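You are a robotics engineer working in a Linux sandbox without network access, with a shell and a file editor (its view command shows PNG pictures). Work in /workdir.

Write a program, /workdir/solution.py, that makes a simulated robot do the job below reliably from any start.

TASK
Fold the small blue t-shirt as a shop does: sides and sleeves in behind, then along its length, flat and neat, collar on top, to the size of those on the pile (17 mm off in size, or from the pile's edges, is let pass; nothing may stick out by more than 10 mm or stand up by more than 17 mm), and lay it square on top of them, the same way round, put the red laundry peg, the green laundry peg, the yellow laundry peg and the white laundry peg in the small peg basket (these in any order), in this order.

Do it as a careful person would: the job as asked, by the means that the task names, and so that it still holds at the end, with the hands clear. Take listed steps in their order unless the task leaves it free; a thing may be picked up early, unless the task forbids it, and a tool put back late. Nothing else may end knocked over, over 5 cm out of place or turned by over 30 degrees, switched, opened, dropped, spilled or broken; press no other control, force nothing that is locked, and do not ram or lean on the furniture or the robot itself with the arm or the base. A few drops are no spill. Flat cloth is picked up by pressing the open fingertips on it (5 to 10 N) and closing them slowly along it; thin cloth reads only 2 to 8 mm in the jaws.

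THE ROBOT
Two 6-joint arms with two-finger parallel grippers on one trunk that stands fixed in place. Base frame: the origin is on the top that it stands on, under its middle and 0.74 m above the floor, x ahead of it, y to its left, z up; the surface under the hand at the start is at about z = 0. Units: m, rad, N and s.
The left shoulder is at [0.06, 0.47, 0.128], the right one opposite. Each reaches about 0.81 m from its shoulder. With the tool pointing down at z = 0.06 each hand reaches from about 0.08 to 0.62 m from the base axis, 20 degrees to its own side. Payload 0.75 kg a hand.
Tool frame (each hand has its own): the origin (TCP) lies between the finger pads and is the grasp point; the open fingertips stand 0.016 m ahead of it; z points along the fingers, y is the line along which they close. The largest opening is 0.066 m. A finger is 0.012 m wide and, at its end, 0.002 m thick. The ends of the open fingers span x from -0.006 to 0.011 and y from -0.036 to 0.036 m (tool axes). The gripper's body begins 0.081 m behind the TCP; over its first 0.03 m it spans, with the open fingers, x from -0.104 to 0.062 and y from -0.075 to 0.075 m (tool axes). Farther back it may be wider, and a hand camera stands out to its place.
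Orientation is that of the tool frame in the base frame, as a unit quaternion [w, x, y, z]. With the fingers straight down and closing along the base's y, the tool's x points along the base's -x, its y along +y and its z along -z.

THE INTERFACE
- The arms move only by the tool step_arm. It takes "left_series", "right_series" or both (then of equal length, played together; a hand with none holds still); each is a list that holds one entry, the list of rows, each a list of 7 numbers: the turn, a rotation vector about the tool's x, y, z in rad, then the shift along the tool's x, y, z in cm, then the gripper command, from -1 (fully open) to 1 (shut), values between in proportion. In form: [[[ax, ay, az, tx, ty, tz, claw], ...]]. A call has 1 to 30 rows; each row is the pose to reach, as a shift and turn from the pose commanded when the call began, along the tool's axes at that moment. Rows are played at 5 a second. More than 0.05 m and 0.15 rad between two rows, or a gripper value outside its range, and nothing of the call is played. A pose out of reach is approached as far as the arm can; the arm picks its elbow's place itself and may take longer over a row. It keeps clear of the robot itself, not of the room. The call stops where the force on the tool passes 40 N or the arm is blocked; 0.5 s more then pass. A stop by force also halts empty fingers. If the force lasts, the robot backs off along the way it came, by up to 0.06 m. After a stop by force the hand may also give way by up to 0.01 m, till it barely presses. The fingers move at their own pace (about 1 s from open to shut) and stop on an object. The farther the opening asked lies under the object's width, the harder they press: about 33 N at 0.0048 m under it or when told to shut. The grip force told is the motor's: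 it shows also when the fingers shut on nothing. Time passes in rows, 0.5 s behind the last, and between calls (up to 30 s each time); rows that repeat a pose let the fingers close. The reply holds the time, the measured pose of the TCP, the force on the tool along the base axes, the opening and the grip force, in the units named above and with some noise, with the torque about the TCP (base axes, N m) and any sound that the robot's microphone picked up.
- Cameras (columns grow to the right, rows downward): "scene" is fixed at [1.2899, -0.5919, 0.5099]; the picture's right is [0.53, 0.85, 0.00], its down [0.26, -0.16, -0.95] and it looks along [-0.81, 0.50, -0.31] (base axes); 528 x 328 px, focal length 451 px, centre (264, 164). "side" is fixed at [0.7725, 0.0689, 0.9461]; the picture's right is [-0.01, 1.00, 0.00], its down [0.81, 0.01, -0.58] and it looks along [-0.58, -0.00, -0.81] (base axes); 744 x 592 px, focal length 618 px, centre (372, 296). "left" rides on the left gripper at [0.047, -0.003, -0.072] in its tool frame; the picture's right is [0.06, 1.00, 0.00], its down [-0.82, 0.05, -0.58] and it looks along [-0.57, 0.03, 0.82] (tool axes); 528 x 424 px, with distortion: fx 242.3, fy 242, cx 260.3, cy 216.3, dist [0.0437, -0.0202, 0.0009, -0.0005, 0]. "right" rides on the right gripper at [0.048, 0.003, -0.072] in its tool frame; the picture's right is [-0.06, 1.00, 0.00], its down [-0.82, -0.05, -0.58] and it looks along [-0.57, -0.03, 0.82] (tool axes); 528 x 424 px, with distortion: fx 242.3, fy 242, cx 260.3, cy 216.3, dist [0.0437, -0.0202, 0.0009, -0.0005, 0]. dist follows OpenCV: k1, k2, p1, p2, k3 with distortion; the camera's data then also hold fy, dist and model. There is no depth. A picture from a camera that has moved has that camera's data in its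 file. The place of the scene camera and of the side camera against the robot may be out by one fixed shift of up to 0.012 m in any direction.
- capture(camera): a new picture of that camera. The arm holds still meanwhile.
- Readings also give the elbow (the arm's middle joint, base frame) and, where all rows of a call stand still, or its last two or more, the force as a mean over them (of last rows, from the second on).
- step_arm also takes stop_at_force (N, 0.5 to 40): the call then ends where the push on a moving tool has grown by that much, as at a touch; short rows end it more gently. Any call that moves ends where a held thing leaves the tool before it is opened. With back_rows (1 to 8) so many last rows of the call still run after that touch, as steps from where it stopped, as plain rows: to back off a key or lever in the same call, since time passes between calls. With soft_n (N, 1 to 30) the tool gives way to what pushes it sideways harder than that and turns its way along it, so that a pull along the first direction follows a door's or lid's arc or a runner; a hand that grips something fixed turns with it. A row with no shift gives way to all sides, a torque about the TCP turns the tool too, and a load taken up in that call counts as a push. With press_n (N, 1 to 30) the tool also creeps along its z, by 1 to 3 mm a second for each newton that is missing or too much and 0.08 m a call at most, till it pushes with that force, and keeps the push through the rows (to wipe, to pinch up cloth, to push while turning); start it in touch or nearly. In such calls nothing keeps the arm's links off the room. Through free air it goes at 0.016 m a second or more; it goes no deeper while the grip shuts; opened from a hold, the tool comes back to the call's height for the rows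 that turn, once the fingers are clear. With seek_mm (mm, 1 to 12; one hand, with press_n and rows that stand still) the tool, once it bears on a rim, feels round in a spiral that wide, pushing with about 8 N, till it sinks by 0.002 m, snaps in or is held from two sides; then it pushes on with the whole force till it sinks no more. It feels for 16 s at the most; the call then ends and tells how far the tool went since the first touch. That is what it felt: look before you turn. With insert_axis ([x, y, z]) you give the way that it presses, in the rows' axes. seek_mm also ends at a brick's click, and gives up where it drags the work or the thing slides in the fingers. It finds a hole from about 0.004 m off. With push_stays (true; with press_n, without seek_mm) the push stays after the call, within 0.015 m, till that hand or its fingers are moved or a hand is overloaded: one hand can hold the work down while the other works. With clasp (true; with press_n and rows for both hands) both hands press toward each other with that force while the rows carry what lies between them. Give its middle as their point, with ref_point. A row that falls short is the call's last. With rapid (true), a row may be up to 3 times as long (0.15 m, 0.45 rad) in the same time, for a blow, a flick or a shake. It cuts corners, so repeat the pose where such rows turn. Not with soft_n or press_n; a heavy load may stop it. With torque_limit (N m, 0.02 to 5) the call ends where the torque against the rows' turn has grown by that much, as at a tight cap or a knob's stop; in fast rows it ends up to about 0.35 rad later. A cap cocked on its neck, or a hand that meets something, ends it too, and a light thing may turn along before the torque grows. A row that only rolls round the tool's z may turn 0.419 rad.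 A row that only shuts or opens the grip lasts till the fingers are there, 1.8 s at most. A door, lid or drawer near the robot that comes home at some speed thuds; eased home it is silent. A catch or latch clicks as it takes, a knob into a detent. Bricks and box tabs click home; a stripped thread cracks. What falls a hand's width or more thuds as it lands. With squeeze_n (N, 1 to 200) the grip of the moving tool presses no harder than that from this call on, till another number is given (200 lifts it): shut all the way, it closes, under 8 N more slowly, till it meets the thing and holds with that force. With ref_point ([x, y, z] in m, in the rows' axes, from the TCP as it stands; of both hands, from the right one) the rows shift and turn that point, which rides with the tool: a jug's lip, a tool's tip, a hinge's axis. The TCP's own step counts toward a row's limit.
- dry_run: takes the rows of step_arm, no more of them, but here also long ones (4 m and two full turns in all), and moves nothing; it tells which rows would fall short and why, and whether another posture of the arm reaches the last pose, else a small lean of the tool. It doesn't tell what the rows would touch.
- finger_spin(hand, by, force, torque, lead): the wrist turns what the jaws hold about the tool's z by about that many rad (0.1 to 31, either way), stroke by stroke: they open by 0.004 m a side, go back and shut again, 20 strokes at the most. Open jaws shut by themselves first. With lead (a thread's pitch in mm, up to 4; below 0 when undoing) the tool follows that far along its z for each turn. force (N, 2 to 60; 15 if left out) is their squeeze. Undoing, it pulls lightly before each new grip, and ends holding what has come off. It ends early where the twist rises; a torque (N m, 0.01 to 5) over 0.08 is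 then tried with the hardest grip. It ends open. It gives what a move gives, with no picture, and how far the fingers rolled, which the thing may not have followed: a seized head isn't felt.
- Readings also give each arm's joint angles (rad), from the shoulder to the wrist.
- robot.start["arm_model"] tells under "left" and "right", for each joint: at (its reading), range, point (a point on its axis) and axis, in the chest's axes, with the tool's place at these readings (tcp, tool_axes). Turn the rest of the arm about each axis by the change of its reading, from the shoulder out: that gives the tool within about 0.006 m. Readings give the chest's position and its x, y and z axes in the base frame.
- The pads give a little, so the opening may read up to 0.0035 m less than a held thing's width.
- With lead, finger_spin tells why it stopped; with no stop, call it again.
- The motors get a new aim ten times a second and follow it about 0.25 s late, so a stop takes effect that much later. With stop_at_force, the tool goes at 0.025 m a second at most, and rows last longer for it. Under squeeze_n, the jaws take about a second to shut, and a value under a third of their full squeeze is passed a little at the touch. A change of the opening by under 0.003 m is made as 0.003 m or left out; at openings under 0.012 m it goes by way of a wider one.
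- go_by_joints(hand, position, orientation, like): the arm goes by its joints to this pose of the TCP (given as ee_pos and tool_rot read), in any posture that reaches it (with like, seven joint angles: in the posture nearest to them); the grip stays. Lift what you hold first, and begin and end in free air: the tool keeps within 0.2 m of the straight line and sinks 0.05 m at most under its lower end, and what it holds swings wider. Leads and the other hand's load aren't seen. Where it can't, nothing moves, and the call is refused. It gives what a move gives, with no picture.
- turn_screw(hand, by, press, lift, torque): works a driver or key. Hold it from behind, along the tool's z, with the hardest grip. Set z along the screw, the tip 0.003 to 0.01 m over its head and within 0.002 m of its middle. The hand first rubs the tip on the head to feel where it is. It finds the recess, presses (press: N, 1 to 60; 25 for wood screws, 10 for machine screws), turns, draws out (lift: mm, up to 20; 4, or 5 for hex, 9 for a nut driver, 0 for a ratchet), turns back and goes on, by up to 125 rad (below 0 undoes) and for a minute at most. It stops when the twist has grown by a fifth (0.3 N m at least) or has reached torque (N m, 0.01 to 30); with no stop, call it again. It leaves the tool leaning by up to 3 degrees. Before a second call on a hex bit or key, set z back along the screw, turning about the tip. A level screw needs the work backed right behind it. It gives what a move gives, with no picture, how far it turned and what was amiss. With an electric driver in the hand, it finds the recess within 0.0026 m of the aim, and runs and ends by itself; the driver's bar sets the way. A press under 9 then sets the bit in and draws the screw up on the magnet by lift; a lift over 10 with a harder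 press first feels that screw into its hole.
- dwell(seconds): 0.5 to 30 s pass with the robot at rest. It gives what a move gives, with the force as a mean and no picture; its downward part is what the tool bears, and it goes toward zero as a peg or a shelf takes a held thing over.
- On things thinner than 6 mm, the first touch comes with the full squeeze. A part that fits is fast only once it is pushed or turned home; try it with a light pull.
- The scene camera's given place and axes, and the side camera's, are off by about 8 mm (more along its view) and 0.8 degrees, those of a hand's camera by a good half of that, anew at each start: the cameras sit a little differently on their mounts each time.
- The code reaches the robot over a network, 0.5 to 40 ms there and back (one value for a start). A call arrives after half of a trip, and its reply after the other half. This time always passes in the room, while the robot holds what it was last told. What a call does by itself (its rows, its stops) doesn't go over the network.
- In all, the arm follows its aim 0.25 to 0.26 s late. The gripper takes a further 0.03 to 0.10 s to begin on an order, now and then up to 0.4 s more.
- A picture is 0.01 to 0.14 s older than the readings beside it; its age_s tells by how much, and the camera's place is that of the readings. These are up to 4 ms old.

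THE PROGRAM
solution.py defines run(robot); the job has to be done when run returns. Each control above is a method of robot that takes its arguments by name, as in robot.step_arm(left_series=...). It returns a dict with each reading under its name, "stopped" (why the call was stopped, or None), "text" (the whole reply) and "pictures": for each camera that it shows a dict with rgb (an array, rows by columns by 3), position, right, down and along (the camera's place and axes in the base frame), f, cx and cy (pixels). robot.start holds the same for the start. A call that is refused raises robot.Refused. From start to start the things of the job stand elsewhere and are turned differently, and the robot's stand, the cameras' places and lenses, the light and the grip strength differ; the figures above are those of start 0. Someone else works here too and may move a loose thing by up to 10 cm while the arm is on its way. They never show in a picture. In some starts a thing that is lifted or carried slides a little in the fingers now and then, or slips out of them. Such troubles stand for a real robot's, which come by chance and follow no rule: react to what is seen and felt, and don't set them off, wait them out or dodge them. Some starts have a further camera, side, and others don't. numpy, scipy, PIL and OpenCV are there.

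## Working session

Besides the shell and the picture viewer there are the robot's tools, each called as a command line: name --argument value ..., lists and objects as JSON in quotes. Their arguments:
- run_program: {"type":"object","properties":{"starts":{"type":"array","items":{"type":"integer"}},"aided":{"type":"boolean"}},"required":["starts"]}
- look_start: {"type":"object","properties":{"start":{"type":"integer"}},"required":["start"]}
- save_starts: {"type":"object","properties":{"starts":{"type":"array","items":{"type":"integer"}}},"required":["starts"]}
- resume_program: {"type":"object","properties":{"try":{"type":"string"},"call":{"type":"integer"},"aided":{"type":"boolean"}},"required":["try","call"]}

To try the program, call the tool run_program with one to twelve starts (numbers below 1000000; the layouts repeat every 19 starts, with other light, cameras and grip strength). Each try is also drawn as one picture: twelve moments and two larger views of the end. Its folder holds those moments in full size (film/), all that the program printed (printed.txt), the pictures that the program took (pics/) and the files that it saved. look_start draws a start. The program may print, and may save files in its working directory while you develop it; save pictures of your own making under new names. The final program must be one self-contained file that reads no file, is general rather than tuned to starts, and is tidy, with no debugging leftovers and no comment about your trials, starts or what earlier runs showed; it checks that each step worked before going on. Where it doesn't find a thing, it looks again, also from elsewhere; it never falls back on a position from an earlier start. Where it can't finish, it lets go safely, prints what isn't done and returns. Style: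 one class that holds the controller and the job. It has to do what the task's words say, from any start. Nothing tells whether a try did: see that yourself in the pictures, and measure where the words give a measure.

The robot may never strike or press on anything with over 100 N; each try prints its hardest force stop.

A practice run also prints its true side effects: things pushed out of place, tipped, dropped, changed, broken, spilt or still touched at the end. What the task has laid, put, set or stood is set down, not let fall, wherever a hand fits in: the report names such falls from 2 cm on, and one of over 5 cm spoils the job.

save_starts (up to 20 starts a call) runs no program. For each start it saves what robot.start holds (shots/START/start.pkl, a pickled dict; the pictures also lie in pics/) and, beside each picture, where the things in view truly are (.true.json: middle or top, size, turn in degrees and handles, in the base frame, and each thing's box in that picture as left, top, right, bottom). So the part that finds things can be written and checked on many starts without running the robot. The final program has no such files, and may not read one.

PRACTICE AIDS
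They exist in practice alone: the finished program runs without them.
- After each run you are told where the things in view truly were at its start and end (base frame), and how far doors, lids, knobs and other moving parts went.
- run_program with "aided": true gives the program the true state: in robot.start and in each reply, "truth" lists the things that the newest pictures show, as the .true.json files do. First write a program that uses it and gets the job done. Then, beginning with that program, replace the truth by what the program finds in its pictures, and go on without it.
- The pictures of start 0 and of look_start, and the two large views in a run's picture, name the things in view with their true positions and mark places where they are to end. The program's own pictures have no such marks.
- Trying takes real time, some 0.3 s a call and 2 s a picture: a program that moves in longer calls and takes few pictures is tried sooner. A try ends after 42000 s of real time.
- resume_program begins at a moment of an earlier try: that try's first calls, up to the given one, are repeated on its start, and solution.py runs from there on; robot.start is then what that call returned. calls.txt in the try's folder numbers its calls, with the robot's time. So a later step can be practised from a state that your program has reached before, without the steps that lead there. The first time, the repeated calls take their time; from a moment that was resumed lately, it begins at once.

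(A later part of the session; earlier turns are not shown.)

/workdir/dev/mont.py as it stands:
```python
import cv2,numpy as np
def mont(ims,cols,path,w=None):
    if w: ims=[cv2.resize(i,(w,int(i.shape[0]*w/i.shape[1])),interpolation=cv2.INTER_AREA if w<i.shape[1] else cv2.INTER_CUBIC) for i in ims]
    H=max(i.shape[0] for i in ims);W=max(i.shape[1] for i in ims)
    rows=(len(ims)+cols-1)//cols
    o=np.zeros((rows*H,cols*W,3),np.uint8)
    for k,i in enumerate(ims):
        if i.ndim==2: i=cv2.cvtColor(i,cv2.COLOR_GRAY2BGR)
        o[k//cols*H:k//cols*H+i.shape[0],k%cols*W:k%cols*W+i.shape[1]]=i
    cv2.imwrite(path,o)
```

View /workdir/dev/a.png

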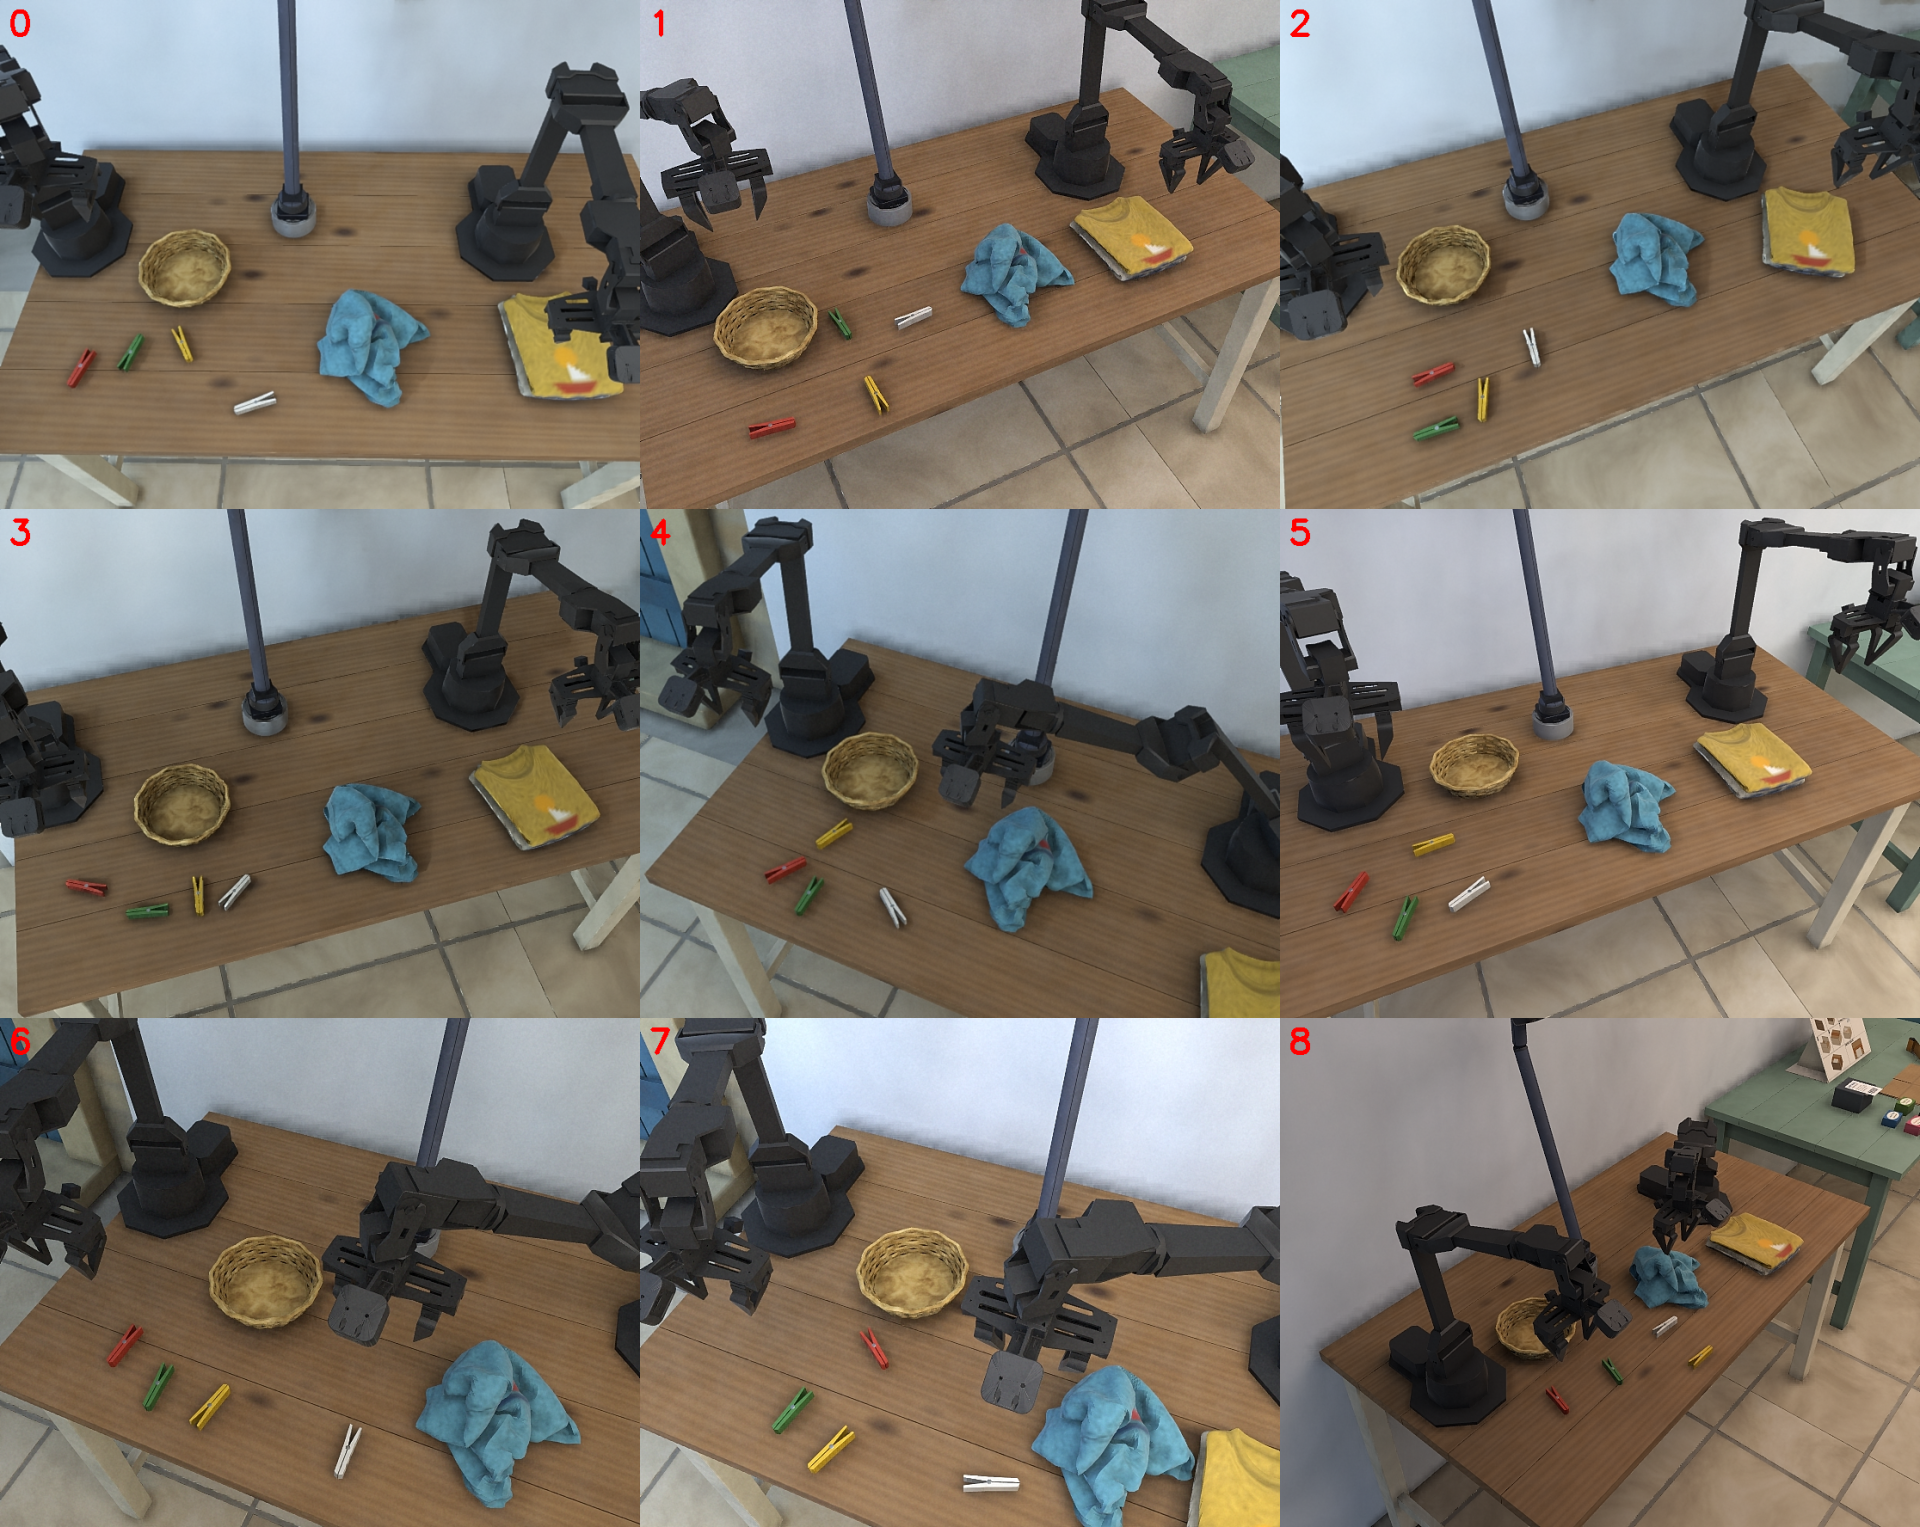

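View /workdir/dev/b.png

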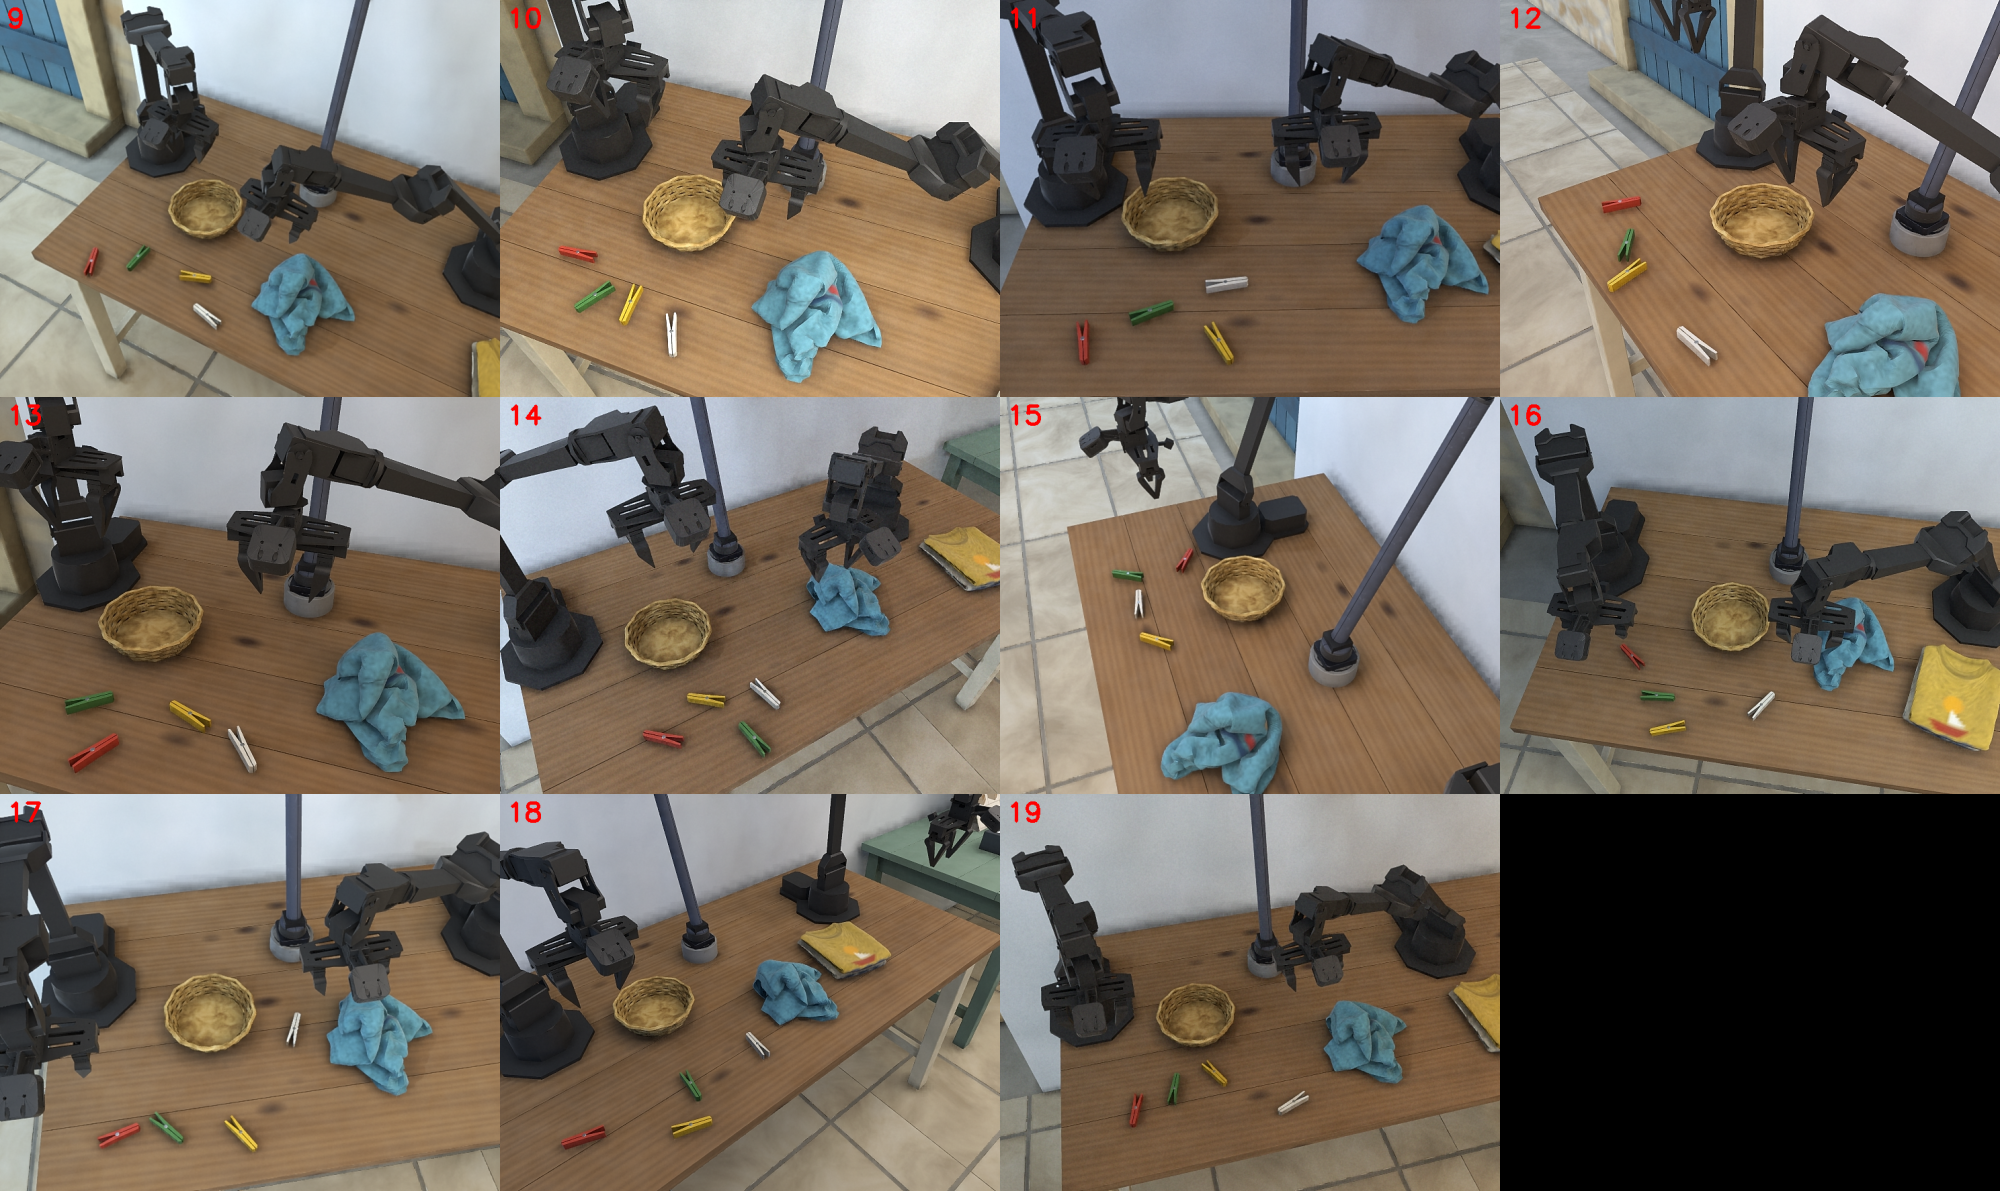

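```bash
cd /workdir; cat > solution.py <<'E'
import time, os, pickle
import numpy as np
from scipy.spatial.transform import Rotation as Rot

def quat(q): return Rot.from_quat([q[1],q[2],q[3],q[0]])
DOWN=Rot.from_matrix(np.diag([-1.,1,-1]))
def ori(yaw=0,pitch=0):
    return Rot.from_euler('z',yaw,degrees=True)*Rot.from_euler('y',pitch,degrees=True)*DOWN
class C:
    def __init__(s,robot):
        s.r=robot; s.last=dict(robot.start); s.g={'left':-1,'right':-1}
    def pos(s,h): return np.array(s.last[h+'_ee_pos'])
    def rot(s,h): return quat(s.last[h+'_tool_rot'])
    def call(s,name,**k):
        t=time.time(); r=getattr(s.r,name)(**k); s.last.update(r)
        print(name,'real %.1f'%(time.time()-t),'clock',r.get('clock'),r['stopped'],list(r['pictures']),flush=True)
        return r
    def move(s,v=0.04,hold=0,kw={},**T):
        D={};n=1
        for h,(p,R,g) in T.items():
            R0=s.rot(h); d=R0.inv().apply(np.array(p)-s.pos(h)); w=(R0.inv()*R).as_rotvec()
            D[h]=(d,w,g); n=max(n,int(np.ceil(np.linalg.norm(d)/v)),int(np.ceil(np.linalg.norm(w)/.14)))
            s.g[h]=g
        a={h+'_series':[[[*map(float,w*min(i,n)/n),*map(float,100*d*min(i,n)/n),g] for i in range(1,n+1+hold)]] for h,(d,w,g) in D.items()}
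        r=s.call('step_arm',**a,**kw)
        for h in T: print('  ',h,np.round(T[h][0],3),s.pos(h),r[h+'_ft_force'],r[h+'_gripper_width'],np.round((s.rot(h)*T[h][1].inv()).as_rotvec(degrees=True),1))
        return r
def run(robot):
    print(os.getcwd(),os.listdir('.'),os.path.exists('/workdir/dev'))
    c=C(robot)
    r=c.move(left=([.33,.2,.33],ori(0,25),-1),right=([.33,-.2,.33],ori(0,25),-1))
    print(r['text']); print(r.keys())
    r=c.call('capture',camera='left'); print(r['text']); print(r.get('truth'))
    c.call('capture',camera='right')
    c.move(left=([.29,.12,.15],ori(0,0),-1))
    c.call('capture',camera='left')
    c.move(left=([.28,.11,.045],ori(0,0),-1),v=.02)
    c.move(left=(c.pos('left'),ori(0,0),1),hold=3)
    c.move(left=([.3,.15,.36],ori(0,0),1),right=([.3,-.2,.2],ori(90,-50),-1))
    for k in('side','scene','right','left'): r=c.call('capture',camera=k)
    print(r.get('truth'))
E
```

```text
(no output)
```

run_program --starts '[0]' --aided true

```text
start 0: the program ran to its end; ended at 10 s after 12 calls; force stops 0; side effects: ww tee is still touched; picture: runs/002_start0/film.png
truly, at the start (base frame, m): small blue t-shirt middle [0.311, 0.153, 0.033], its own corners (two of the hem, then the upper outer ends) [[0.331, 0.09, 0.002], [0.338, 0.123, 0.001], [0.267, 0.213, 0.001], [0.365, 0.09, 0.001]], the middle of its top edge [0.294, 0.099, 0.03], 21% lying open; red laundry peg middle [0.371, -0.389, 0.008], turned 164.0 degrees; small peg basket top [0.159, -0.218, 0.006], turned -94.0 degrees; green laundry peg middle [0.336, -0.3, 0.008], turned -18.0 degrees; yellow laundry peg middle [0.319, -0.204, 0.008], turned -151.0 degrees; white laundry peg middle [0.436, -0.054, 0.008], turned 111.0 degrees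; folded yellow t-shirt middle [0.314, 0.522, 0.031], turned 93.0 degrees; folded cream t-shirt middle [0.303, 0.516, 0.01], turned 91.0 degrees; small peg basket middle [0.159, -0.218, 0.027], turned 86.0 degrees
truly, at the end (base frame, m): small blue t-shirt middle [0.291, 0.154, 0.193], its own corners (two of the hem, then the upper outer ends) [[0.331, 0.15, 0.013], [0.321, 0.143, 0.002], [0.25, 0.106, 0.095], [0.388, 0.16, 0.226]], the middle of its top edge [0.324, 0.123, 0.287], 12% lying open; red laundry peg middle [0.371, -0.389, 0.008], turned 164.0 degrees; small peg basket top [0.159, -0.218, 0.006], turned -94.0 degrees; green laundry peg middle [0.336, -0.3, 0.008], turned -18.0 degrees; yellow laundry peg middle [0.319, -0.204, 0.008], turned -151.0 degrees; white laundry peg middle [0.436, -0.054, 0.008], turned 111.0 degrees; small peg basket middle [0.159, -0.218, 0.027], turned 86.0 degrees
16]}, {'name': 'small peg basket', 'centre': [0.159, -0.218, 0.027], 'size': [0.19, 0.181, 0.053], 'yaw': 86.0, 'tilt': 0, 'foot_top_z': [0.0, 0.053]}, {'name': 'folded yellow t-shirt', 'centre': [0.314, 0.522, 0.031], 'size': [0.189, 0.229, 0.021], 'yaw': 93.0, 'tilt': 0, 'foot_top_z': [0.021, 0.042]}, {'name': 'folded cream t-shirt', 'centre': [0.303, 0.516, 0.01], 'size': [0.189, 0.229, 0.021], 'yaw': 91.0, 'tilt': 0, 'foot_top_z': [-0.002, 0.022]}]
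capture real 0.5 clock None None ['right']
step_arm real 1.7 clock 3.6 None []
   left [0.29 0.12 0.15] [0.2903 0.1185 0.1558] [1.6, -1.8, 4.5] 0.0659 [-0.2  0.2 -0.3]
capture real 0.5 clock None None ['left']
step_arm real 12.5 clock 5.4 None []
   left [0.28  0.11  0.045] [0.2804 0.1091 0.0452] [1.4, -0.7, 5.2] 0.0659 [ 0.1 -0.3  0. ]
step_arm real 20.9 clock 6.8 None []
   left [0.28  0.109 0.045] [0.2783 0.109  0.0423] [-0.2, -1.5, 2.7] 0.0066 [0.1 0.2 0. ]
step_arm real 42.0 clock 10.1 None []
   left [0.3  0.15 0.36] [0.2994 0.1491 0.3564] [-10.6, 13.5, -14.6] 0.0045 [ 0.2  0.2 -0.1]
   right [ 0.3 -0.2  0.2] [ 0.2989 -0.1995  0.2039] [0.7, 0.7, 4.8] 0.0659 [-0.1 -0.6  0.5]
capture real 1.1 clock None None ['side']
capture real 1.1 clock None None ['scene']
capture real 1.3 clock None None ['right']
capture real 1.2 clock None None ['left']
[{'name': 'small blue t-shirt', 'centre': [0.291, 0.155, 0.193], 'corners': [[0.388, 0.162, 0.226], [0.254, 0.236, 0.034], [0.207, 0.196, 0.034], [0.283, 0.077, 0.211]], 'top_z': 0.368, 'own_corners': [[0.33, 0.151, 0.013], [0.321, 0.143, 0.002], [0.251, 0.106, 0.095], [0.388, 0.162, 0.226]], 'lies_open': 0.12, 'neck': [0.324, 0.123, 0.287]}, {'name': 'red laundry peg', 'centre': [0.371, -0.389, 0.008], 'size': [0.076, 0.018, 0.016], 'yaw': 164.0, 'tilt': 0, 'foot_top_z': [0.0, 0.016]}, {'name': 'small peg basket', 'top': [0.159, -0.218, 0.006], 'size': [0.095, 0.095], 'yaw': -94.0}, {'name': 'green laundry peg', 'centre': [0.336, -0.3, 0.008], 'size': [0.076, 0.018, 0.016], 'yaw': -18.0, 'tilt': 0, 'foot_top_z': [0.0, 0.016]}, {'name': 'yellow laundry peg', 'centre': [0.319, -0.204, 0.008], 'size': [0.076, 0.018, 0.016], 'yaw': -151.0, 'tilt': 0, 'foot_top_z': [0.0, 0.016]}, {'name': 'white laundry peg', 'centre': [0.436, -0.054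, 0.008], 'size': [0.076, 0.018, 0.016], 'yaw': 111.0, 'tilt': 0, 'foot_top_z': [0.0, 0.016]}, {'name': 'small peg basket', 'centre': [0.159, -0.218, 0.027], 'size': [0.19, 0.181, 0.053], 'yaw': 86.0, 'tilt': 0, 'foot_top_z': [0.0, 0.053]}]
```

```bash
cd /workdir; ls -R runs/002_start0 | head -60; cut -c1-900 runs/002_start0/printed.txt | head -40; cat runs/002_start0/calls.txt | cut -c1-200
```

```text
runs/002_start0:
calls.txt
film
film.png
pics
printed.txt
solution.py

runs/002_start0/film:
00_0s.png
01_0s.png
02_5s.png
03_5s.png
04_5s.png
05_5s.png
06_10s.png
07_10s.png
08_10s.png
09_10s.png
10_10s.png
11_10s.png

runs/002_start0/pics:
000_left.json
000_left.png
000_right.json
000_right.png
000_scene.json
000_scene.png
000_side.json
000_side.png
002_left.json
002_left.png
003_right.json
003_right.png
005_left.json
005_left.png
010_side.json
010_side.png
011_scene.json
011_scene.png
012_right.json
012_right.png
013_left.json
013_left.png
/workdir/runs/002_start0 ['.link', 'solution.py', 'printed.txt', 'pics'] True
step_arm real 1.8 clock 1.8 None []
   left [0.33 0.2  0.33] [0.346  0.2697 0.298 ] [-11.0, 6.4, -8.2] 0.0659 [ 0.4 -6.8  0.3]
   right [ 0.33 -0.2   0.33] [ 0.3117 -0.2404  0.3399] [-12.7, -9.1, -13.0] 0.0659 [ 0.  -8.8 -0.4]
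clock: 1.8
left_ee_pos: [0.346, 0.2697, 0.298]
left_tool_rot: [-0.158, -0.003, 0.987, 0.003]
left_ft_force: [-11.0, 6.4, -8.2]
left_wrist_torque: [-0.08, -0.29, 0.04]
left_gripper_width: 0.0659
left_gripper_force: 0.0
left_joint angles: [0.524, 0.178, 0.0, 1.141, 0.176, 2.096, 0.597]
left_elbow: [0.1571, 0.4139, 0.413]
right_ee_pos: [0.3117, -0.2404, 0.3399]
right_tool_rot: [-0.141, 0.003, 0.99, 0.001]
right_ft_force: [-12.7, -9.1, -13.0]
right_wrist_torque: [0.13, -0.27, -0.05]
right_gripper_width: 0.0659
right_gripper_force: 0.1
right_joint angles: [0.641, 0.162, 0.0, 1.007, 0.209, 2.189, 0.747]
right_elbow: [0.1462, -0.4058, 0.4151]
right hand out of reach, approached as far as the arm can: row 6 (row 6: joint 5 at its end (1 is at the shoulder); short by 0.012 m and 0.035 rad)
left joints allow a turn about the tool's z of: [3.665, -2.443]
right joints allow a turn about the tool's z of: [2.269, -3.665]
chest position: [-0.0001, 0.0, 0.1281]
chest axes: [[1.0, 0.0, 0.0], [0.0, 1.0, 0.0], [0.0, 0.0, 1.0]]
dict_keys(['stopped', 'text', 'clock', 'left_ee_pos', 'left_tool_rot', 'left_ft_force', 'left_wrist_torque', 'left_gripper_width', 'left_gripper_force', 'left_joint angles', 'left_elbow', 'right_ee_pos', 'right_tool_rot', 'right_ft_force', 'right_wrist_torque', 'right_gripper_width', 'right_gripper_force', 'right_joint angles', 'right_elbow', 'right hand out of reach, approached as far as the arm can', "left joints allow a turn about the tool's z of", "right joints allow a turn about the tool's z of", 'chest position', 'chest axes', 'truth', 'pictures'])
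capture real 0.6 clock None None ['left']
taken
[{'name': 'small blue t-shirt', 'centre': [0.311, 0.153, 0.033], 'corners': [[0.437, 0.189, 0.002], [0.292, 0.281, 0.003], [0.219, 0.123, 0.044], [0.377, 0.065, 0.008]], 'top_z': 0.107, 'own_corners': [[0.331, 0.09, 0.002], [0.338, 0.123, 0.001], [0.267, 0.213, 0.001], [0.365, 0.09, 0.001]], 'lies_open': 0.21, 'neck': [0.294, 0.099, 0.03]}, {'name': 'red laundry peg', 'centre': [0.371, -0.389, 0.008], 'size': [0.076, 0.018, 0.016], 'yaw': 164.0, 'tilt': 0, 'foot_top_z': [0.0, 0.016]}, {'name': 'small peg basket', 'top': [0.159, -0.218, 0.006], 'size': [0.095, 0.095], 'yaw': -94.0}, {'name': 'green laundry peg', 'centre': [0.336, -0.3, 0.008], 'size': [0.076, 0.018, 0.016], 'yaw': -18.0, 'tilt': 0, 'foot_top_z': [0.0, 0.016]}, {'name': 'yellow laundry peg', 'centre': [0.319, -0.204, 0.008], 'size': [0.076, 0.018, 0.016], 'yaw': -151.0, 'tilt': 0, 'foot_top_z': [0.0, 0.016]}, {'name': 'whi
capture real 0.5 clock None None ['right']
step_arm real 1.7 clock 3.6 None []
   left [0.29 0.12 0.15] [0.2903 0.1185 0.1558] [1.6, -1.8, 4.5] 0.0659 [-0.2  0.2 -0.3]
capture real 0.5 clock None None ['left']
step_arm real 12.5 clock 5.4 None []
   left [0.28  0.11  0.045] [0.2804 0.1091 0.0452] [1.4, -0.7, 5.2] 0.0659 [ 0.1 -0.3  0. ]
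step_arm real 20.9 clock 6.8 None []
   left [0.28  0.109 0.045] [0.2783 0.109  0.0423] [-0.2, -1.5, 2.7] 0.0066 [0.1 0.2 0. ]
step_arm real 42.0 clock 10.1 None []
   left [0.3  0.15 0.36] [0.2994 0.1491 0.3564] [-10.6, 13.5, -14.6] 0.0045 [ 0.2  0.2 -0.1]
1 1.8 s step_arm
2 1.8 s capture
3 1.8 s capture
4 3.6 s step_arm
5 3.6 s capture
6 5.4 s step_arm
7 6.8 s step_arm
8 10.1 s step_arm
9 10.2 s capture
10 10.2 s capture
11 10.3 s capture
12 10.3 s capture
```

View /workdir/runs/002_start0/film.png

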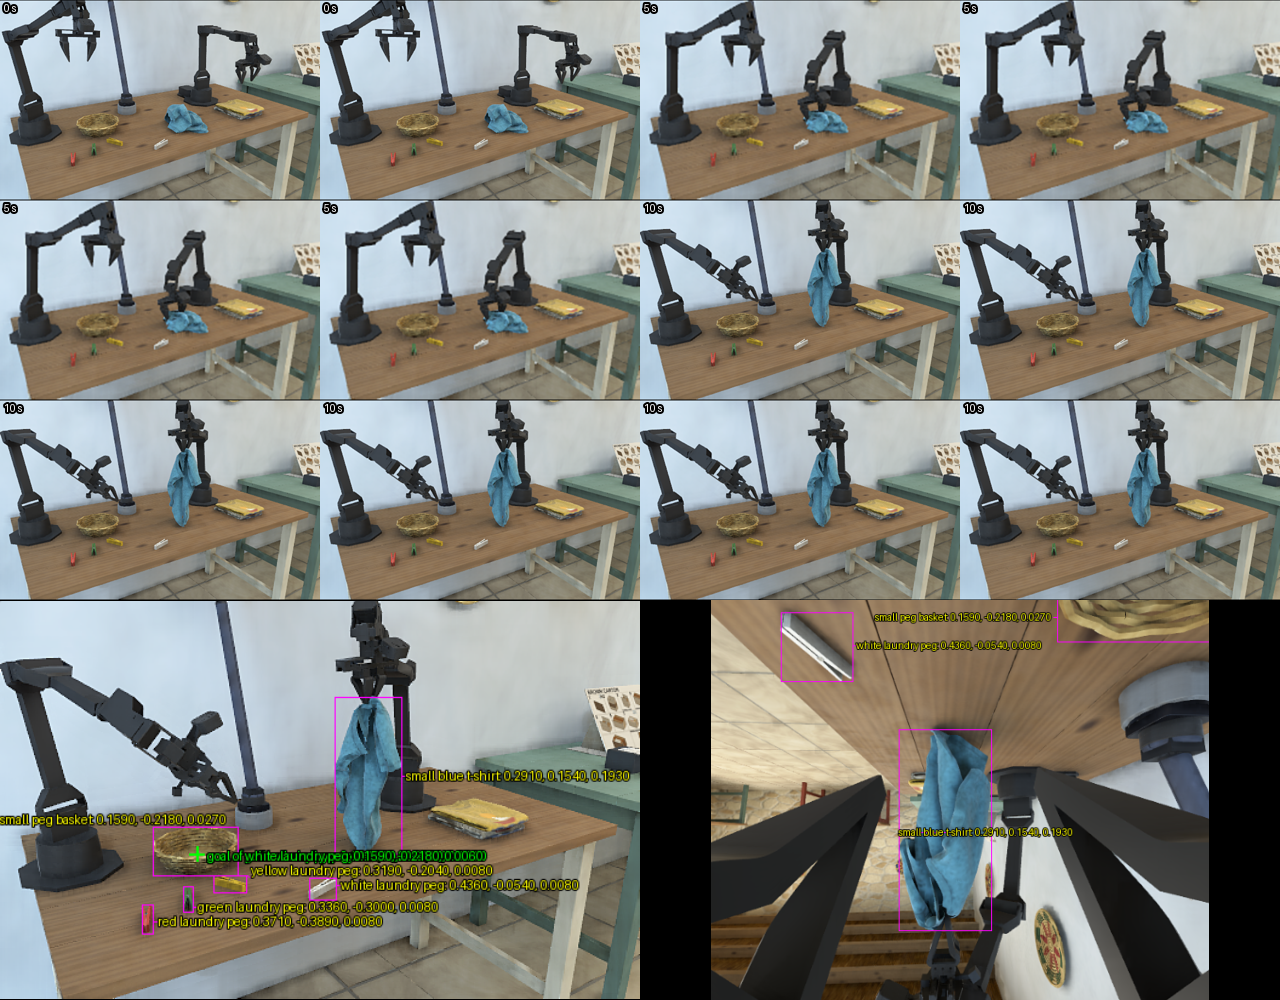

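```bash
cd /workdir; python3 -c "
import sys;sys.path.insert(0,'dev')
from mont import *
p='runs/002_start0/pics/'
ims=[cv2.imread(p+n+'.png') for n in ['002_left','005_left','013_left']]
ims=[cv2.resize(i,None,fx=1.2,fy=1.2,interpolation=cv2.INTER_CUBIC) for i in ims]
a=cv2.imread('shots/13/pics/000_side.png')[340:570,460:744]; b=cv2.imread('shots/15/pics/000_side.png')[400:592,210:450]
c=cv2.imread(p+'010_side.png')[200:480,300:600]
ims+=[cv2.resize(i,None,fx=s,fy=s,interpolation=cv2.INTER_CUBIC) for i,s in((a,2.2),(b,2.6),(c,1.8))]
mont(ims,3,'dev/a.png')"
```

```text
(no output)
```

View /workdir/dev/a.png

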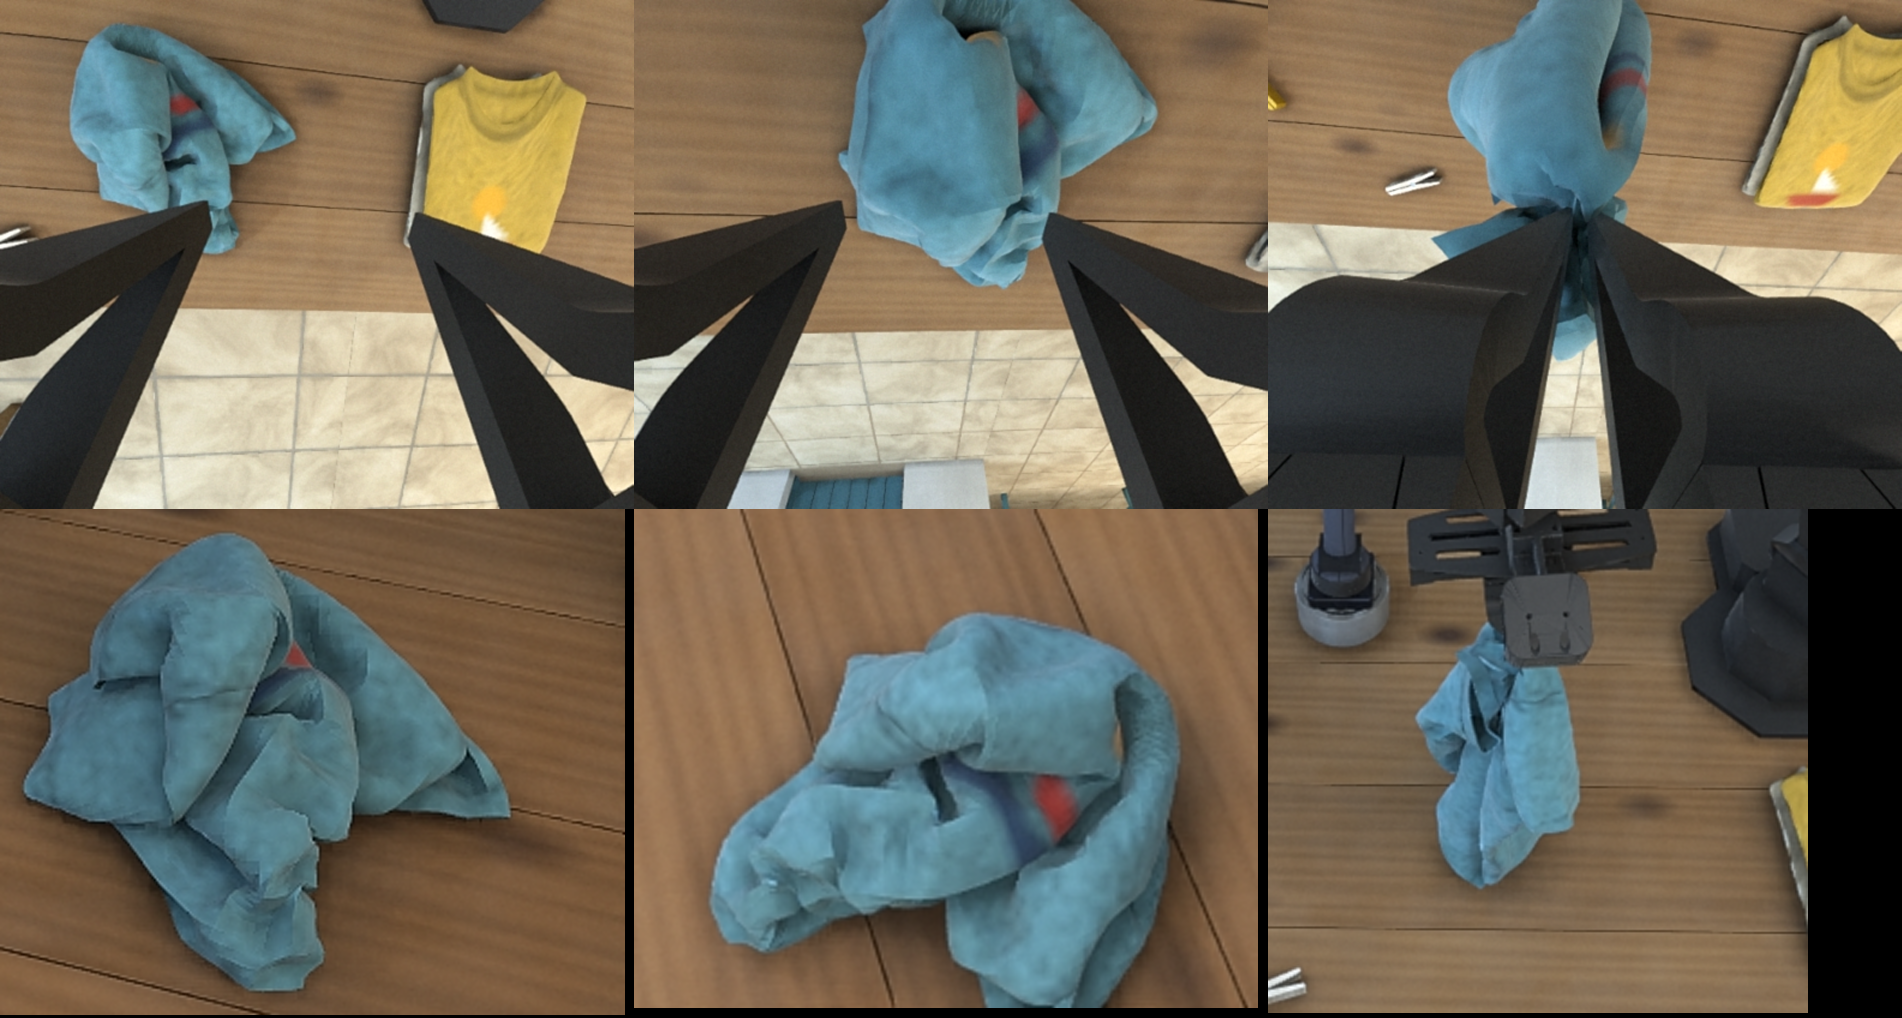

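```bash
cd /workdir; cat > dev/lib.py <<'E'
import time, os, pickle, re
import numpy as np, cv2
from scipy.spatial.transform import Rotation as Rot, Slerp
np.set_printoptions(precision=3,suppress=True,linewidth=200)
L,R_='left','right'
SH={L:np.array([.06,.47,.128]),R_:np.array([.06,-.47,.128])}
def quat(q): return Rot.from_quat([q[1],q[2],q[3],q[0]])
DOWN=Rot.from_matrix(np.diag([-1.,1,-1]))
def ori(yaw=0,tilt=0,az=0):
    a=np.radians(az)
    return Rot.from_rotvec(np.radians(tilt)*np.array([np.sin(a),-np.cos(a),0]))*Rot.from_euler('z',yaw,degrees=True)*DOWN
def azim(h,p): return np.degrees(np.arctan2(p[1]-SH[h][1],p[0]-SH[h][0]))
def radial(h,p,tilt=0,roll=0):
    a=azim(h,p); return ori(a+roll,tilt,a)
def posture(h,p,R):
    M=R.as_matrix(); z=M[:,2]; w=np.asarray(p)-.1997*z-SH[h]
    d=np.linalg.norm(w); a=np.arctan2(w[1],w[0]); r=np.hypot(w[0],w[1])
    dd=min(d,.605)
    el=np.arctan2(w[2],r)-np.arccos(np.clip((dd*dd+.3**2-.306**2)/(2*dd*.3),-1,1))
    f=np.array([np.cos(a)*np.cos(el),np.sin(a)*np.cos(el),np.sin(el)]); s=np.array([-np.sin(a),np.cos(a),0]); dn=np.cross(s,f)
    pitch=np.arccos(np.clip(z@f,-1,1)); fr=np.arctan2(z@s,z@dn)
    ax=np.cross(f,z); ax/=np.linalg.norm(ax)+1e-9
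    roll=np.arctan2(M[:,1]@np.cross(z,ax),M[:,1]@ax)
    return dict(d=round(d,3),pitch=round(pitch,2),fr=round(fr,2),roll=round(roll,2))
def need_tilt(h,p,lim=.56):
    for t in range(0,100,3):
        q=posture(h,p,radial(h,p,t))
        if q['d']<lim and q['pitch']<2.05: return t
    return min(range(0,100,3),key=lambda t:posture(h,p,radial(h,p,t))['d'])
def claw(w): return float(np.clip(1-2*w/.066,-1,1))
def project(pic,P):
    P=np.asarray(P,float)-pic['position']
    z=np.maximum(P@pic['along'],1e-3); x=P@pic['right']/z; y=P@pic['down']/z
    if 'dist' in pic:
        k1,k2,p1,p2,k3=pic['dist']; r2=x*x+y*y; bad=r2>2.2; r2=np.minimum(r2,2.2); g=1+k1*r2+k2*r2*r2
        x,y=x*g+2*p1*x*y+p2*(r2+2*x*x),y*g+p1*(r2+2*y*y)+2*p2*x*y
    return np.stack([pic['cx']+pic['f']*x,pic['cy']+pic.get('fy',pic['f'])*y],-1)
def topview(pic,z=0,res=.001,x0=-.1,x1=.7,y0=-.45,y1=.65):
    X,Y=np.meshgrid(np.arange(x0,x1,res),np.arange(y0,y1,res),indexing='ij')
    uv=project(pic,np.stack([X,Y,np.full_like(X,z)],-1)).astype(np.float32)
    return cv2.remap(pic['rgb'],uv[...,0]-.5,uv[...,1]-.5,cv2.INTER_LINEAR)
class C:
    def __init__(s,robot):
        s.r=robot; s.last=dict(robot.start); s.g={}; s.cmd={}; s.n=0; s.T={}
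        s.start=int(re.search(r'start(\d+)',os.getcwd()).group(1))
        s.note(robot.start)
        if L+'_ee_pos' not in s.last: s.call('dwell',seconds=.5)
        for h in(L,R_):
            s.sync(h); w=s.last[h+'_gripper_width']; s.g[h]=1 if w<.012 or s.last[h+'_gripper_force']>5 else claw(w)
    def note(s,r):
        for t in r.get('truth',[]) or []:
            if 'centre' in t: s.T[t['name']]=t
    def sync(s,h): s.cmd[h]=(s.pos(h),s.rot(h))
    def pos(s,h): return np.array(s.last[h+'_ee_pos'])
    def rot(s,h): return quat(s.last[h+'_tool_rot'])
    def call(s,name,**k):
        t=time.time(); r=getattr(s.r,name)(**k); s.last.update(r); s.note(r); s.n+=1
        if name!='capture': print('#%d'%s.n,name,'real %.1f'%(time.time()-t),'clock',r.get('clock'),r['stopped'] or '',[k+str(v) for k,v in r.items() if 'reach' in k or 'short' in k] or '',flush=True)
        return r
    def snap(s,*cams,tag=''):
        out=[]
        for c in cams:
            p=s.call('capture',camera=c)['pictures'][c]; out.append(p)
        print('#%d'%s.n,'snap',tag,cams,s.shirt_str(),flush=True)
        return out
    def shirt(s): return s.T['small blue t-shirt']
    def shirt_str(s):
        t=s.T.get('small blue t-shirt')
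        return '' if not t else ' '.join(f'{k}={v}' for k,v in t.items() if k not in('name','box','corners')).replace(', ',',')
    def path(s,steps,v=.04,hold=0,wv=.14,**kw):
        """steps: list of {hand:(p,R,g)}; None keeps. optional 'v','n'"""
        hands=[h for h in(L,R_) if any(h in st for st in steps)]
        cur={h:(*s.cmd[h],s.g[h]) for h in hands}; rows=[]
        for st in steps:
            nxt={};n=1
            for h in hands:
                p,R,g=(list(st.get(h,()))+[None]*3)[:3]
                nxt[h]=(cur[h][0] if p is None else np.array(p,float),cur[h][1] if R is None else R,cur[h][2] if g is None else g)
                n=max(n,int(np.ceil(np.linalg.norm(nxt[h][0]-cur[h][0])/st.get('v',v)-1e-6)),int(np.ceil((cur[h][1].inv()*nxt[h][1]).magnitude()/wv)))
            n=max(n,st.get('n',1))
            for i in range(1,n+1):
                f=i/n
                rows.append({h:(cur[h][0]+f*(nxt[h][0]-cur[h][0]),cur[h][1]*Rot.from_rotvec(f*(cur[h][1].inv()*nxt[h][1]).as_rotvec()),cur[h][2]+f*(nxt[h][2]-cur[h][2]) if st.get('ramp') else nxt[h][2]) for h in hands})
            cur=nxt
        rows+=[rows[-1]]*hold
        while rows:
            part=rows[:30]
            for i,row in enumerate(part):
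                if any((s.cmd[h][1].inv()*row[h][1]).magnitude()>2.6 for h in hands): part=part[:max(i,1)];break
            rows=rows[len(part):]
            a={h+'_series':[[[*map(float,(s.cmd[h][1].inv()*r[h][1]).as_rotvec()),*map(float,100*s.cmd[h][1].inv().apply(r[h][0]-s.cmd[h][0])),float(np.clip(r[h][2],-1,1))] for r in part]] for h in hands}
            r=s.call('step_arm',**a,**kw)
            odd=r['stopped'] or any('reach' in k for k in r) or 'press_n' in kw
            for h in hands:
                s.g[h]=part[-1][h][2]; s.cmd[h]=part[-1][h][:2]
                print('    ',h[0],'cmd',s.cmd[h][0],'err',np.round((s.pos(h)-s.cmd[h][0])*1000,1),'F',r[h+'_ft_force'],'w',r[h+'_gripper_width'],r[h+'_gripper_force'],'rot',np.round((s.rot(h)*s.cmd[h][1].inv()).as_rotvec(degrees=True),1))
                if odd: s.sync(h)
            if odd and rows: print('   rest dropped'); break
        return r
    def move(s,v=.04,hold=0,kw={},**T): return s.path([T],v=v,hold=hold,**kw)
    def grip(s,n=1,**G): return s.path([{**{h:(None,None,g) for h,g in G.items()},'n':n,'ramp':n>1}])
E
cat > solution.py <<'E'
import sys; sys.path.insert(0,'/workdir/dev')
from lib import *
def run(robot):
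    c=C(robot); c.snap('side')
    t=c.shirt(); cen=np.array(t['centre']); neck=np.array(t['neck']); tip=np.array(t['corners'][1]); k=c.start//19
    c.move(right=([.3,-.35,.3],ori(0)))
    if k==0: g=np.array([.28,.11,.045])
    if k==1: g=tip+(cen-tip)*.2; g[2]=.016
    if k==2: g=np.array([.235,.14,.05])
    if k==3: g=np.array([.355,.085,.018])
    a=azim(L,g)
    c.path([{L:([g[0],g[1],.15],ori(a),-1)},{L:(g,),'v':.03}])
    c.grip(left=1)
    c.path([{L:([g[0],g[1],.2],)},{L:([.33,.08,.58],radial(L,[.33,.08],75))}],hold=3)
    c.snap('side','scene','right',tag='hang')
    c.path([{L:([.3,.0,.5],radial(L,[.3,.0],60))},{L:([.3,.1,.3],radial(L,[.3,.1],30))},{L:([.3,.3,.08],radial(L,[.3,.3],0))}],hold=1)
    c.snap('side','scene',tag='laid')
E
```

```text
(no output)
```

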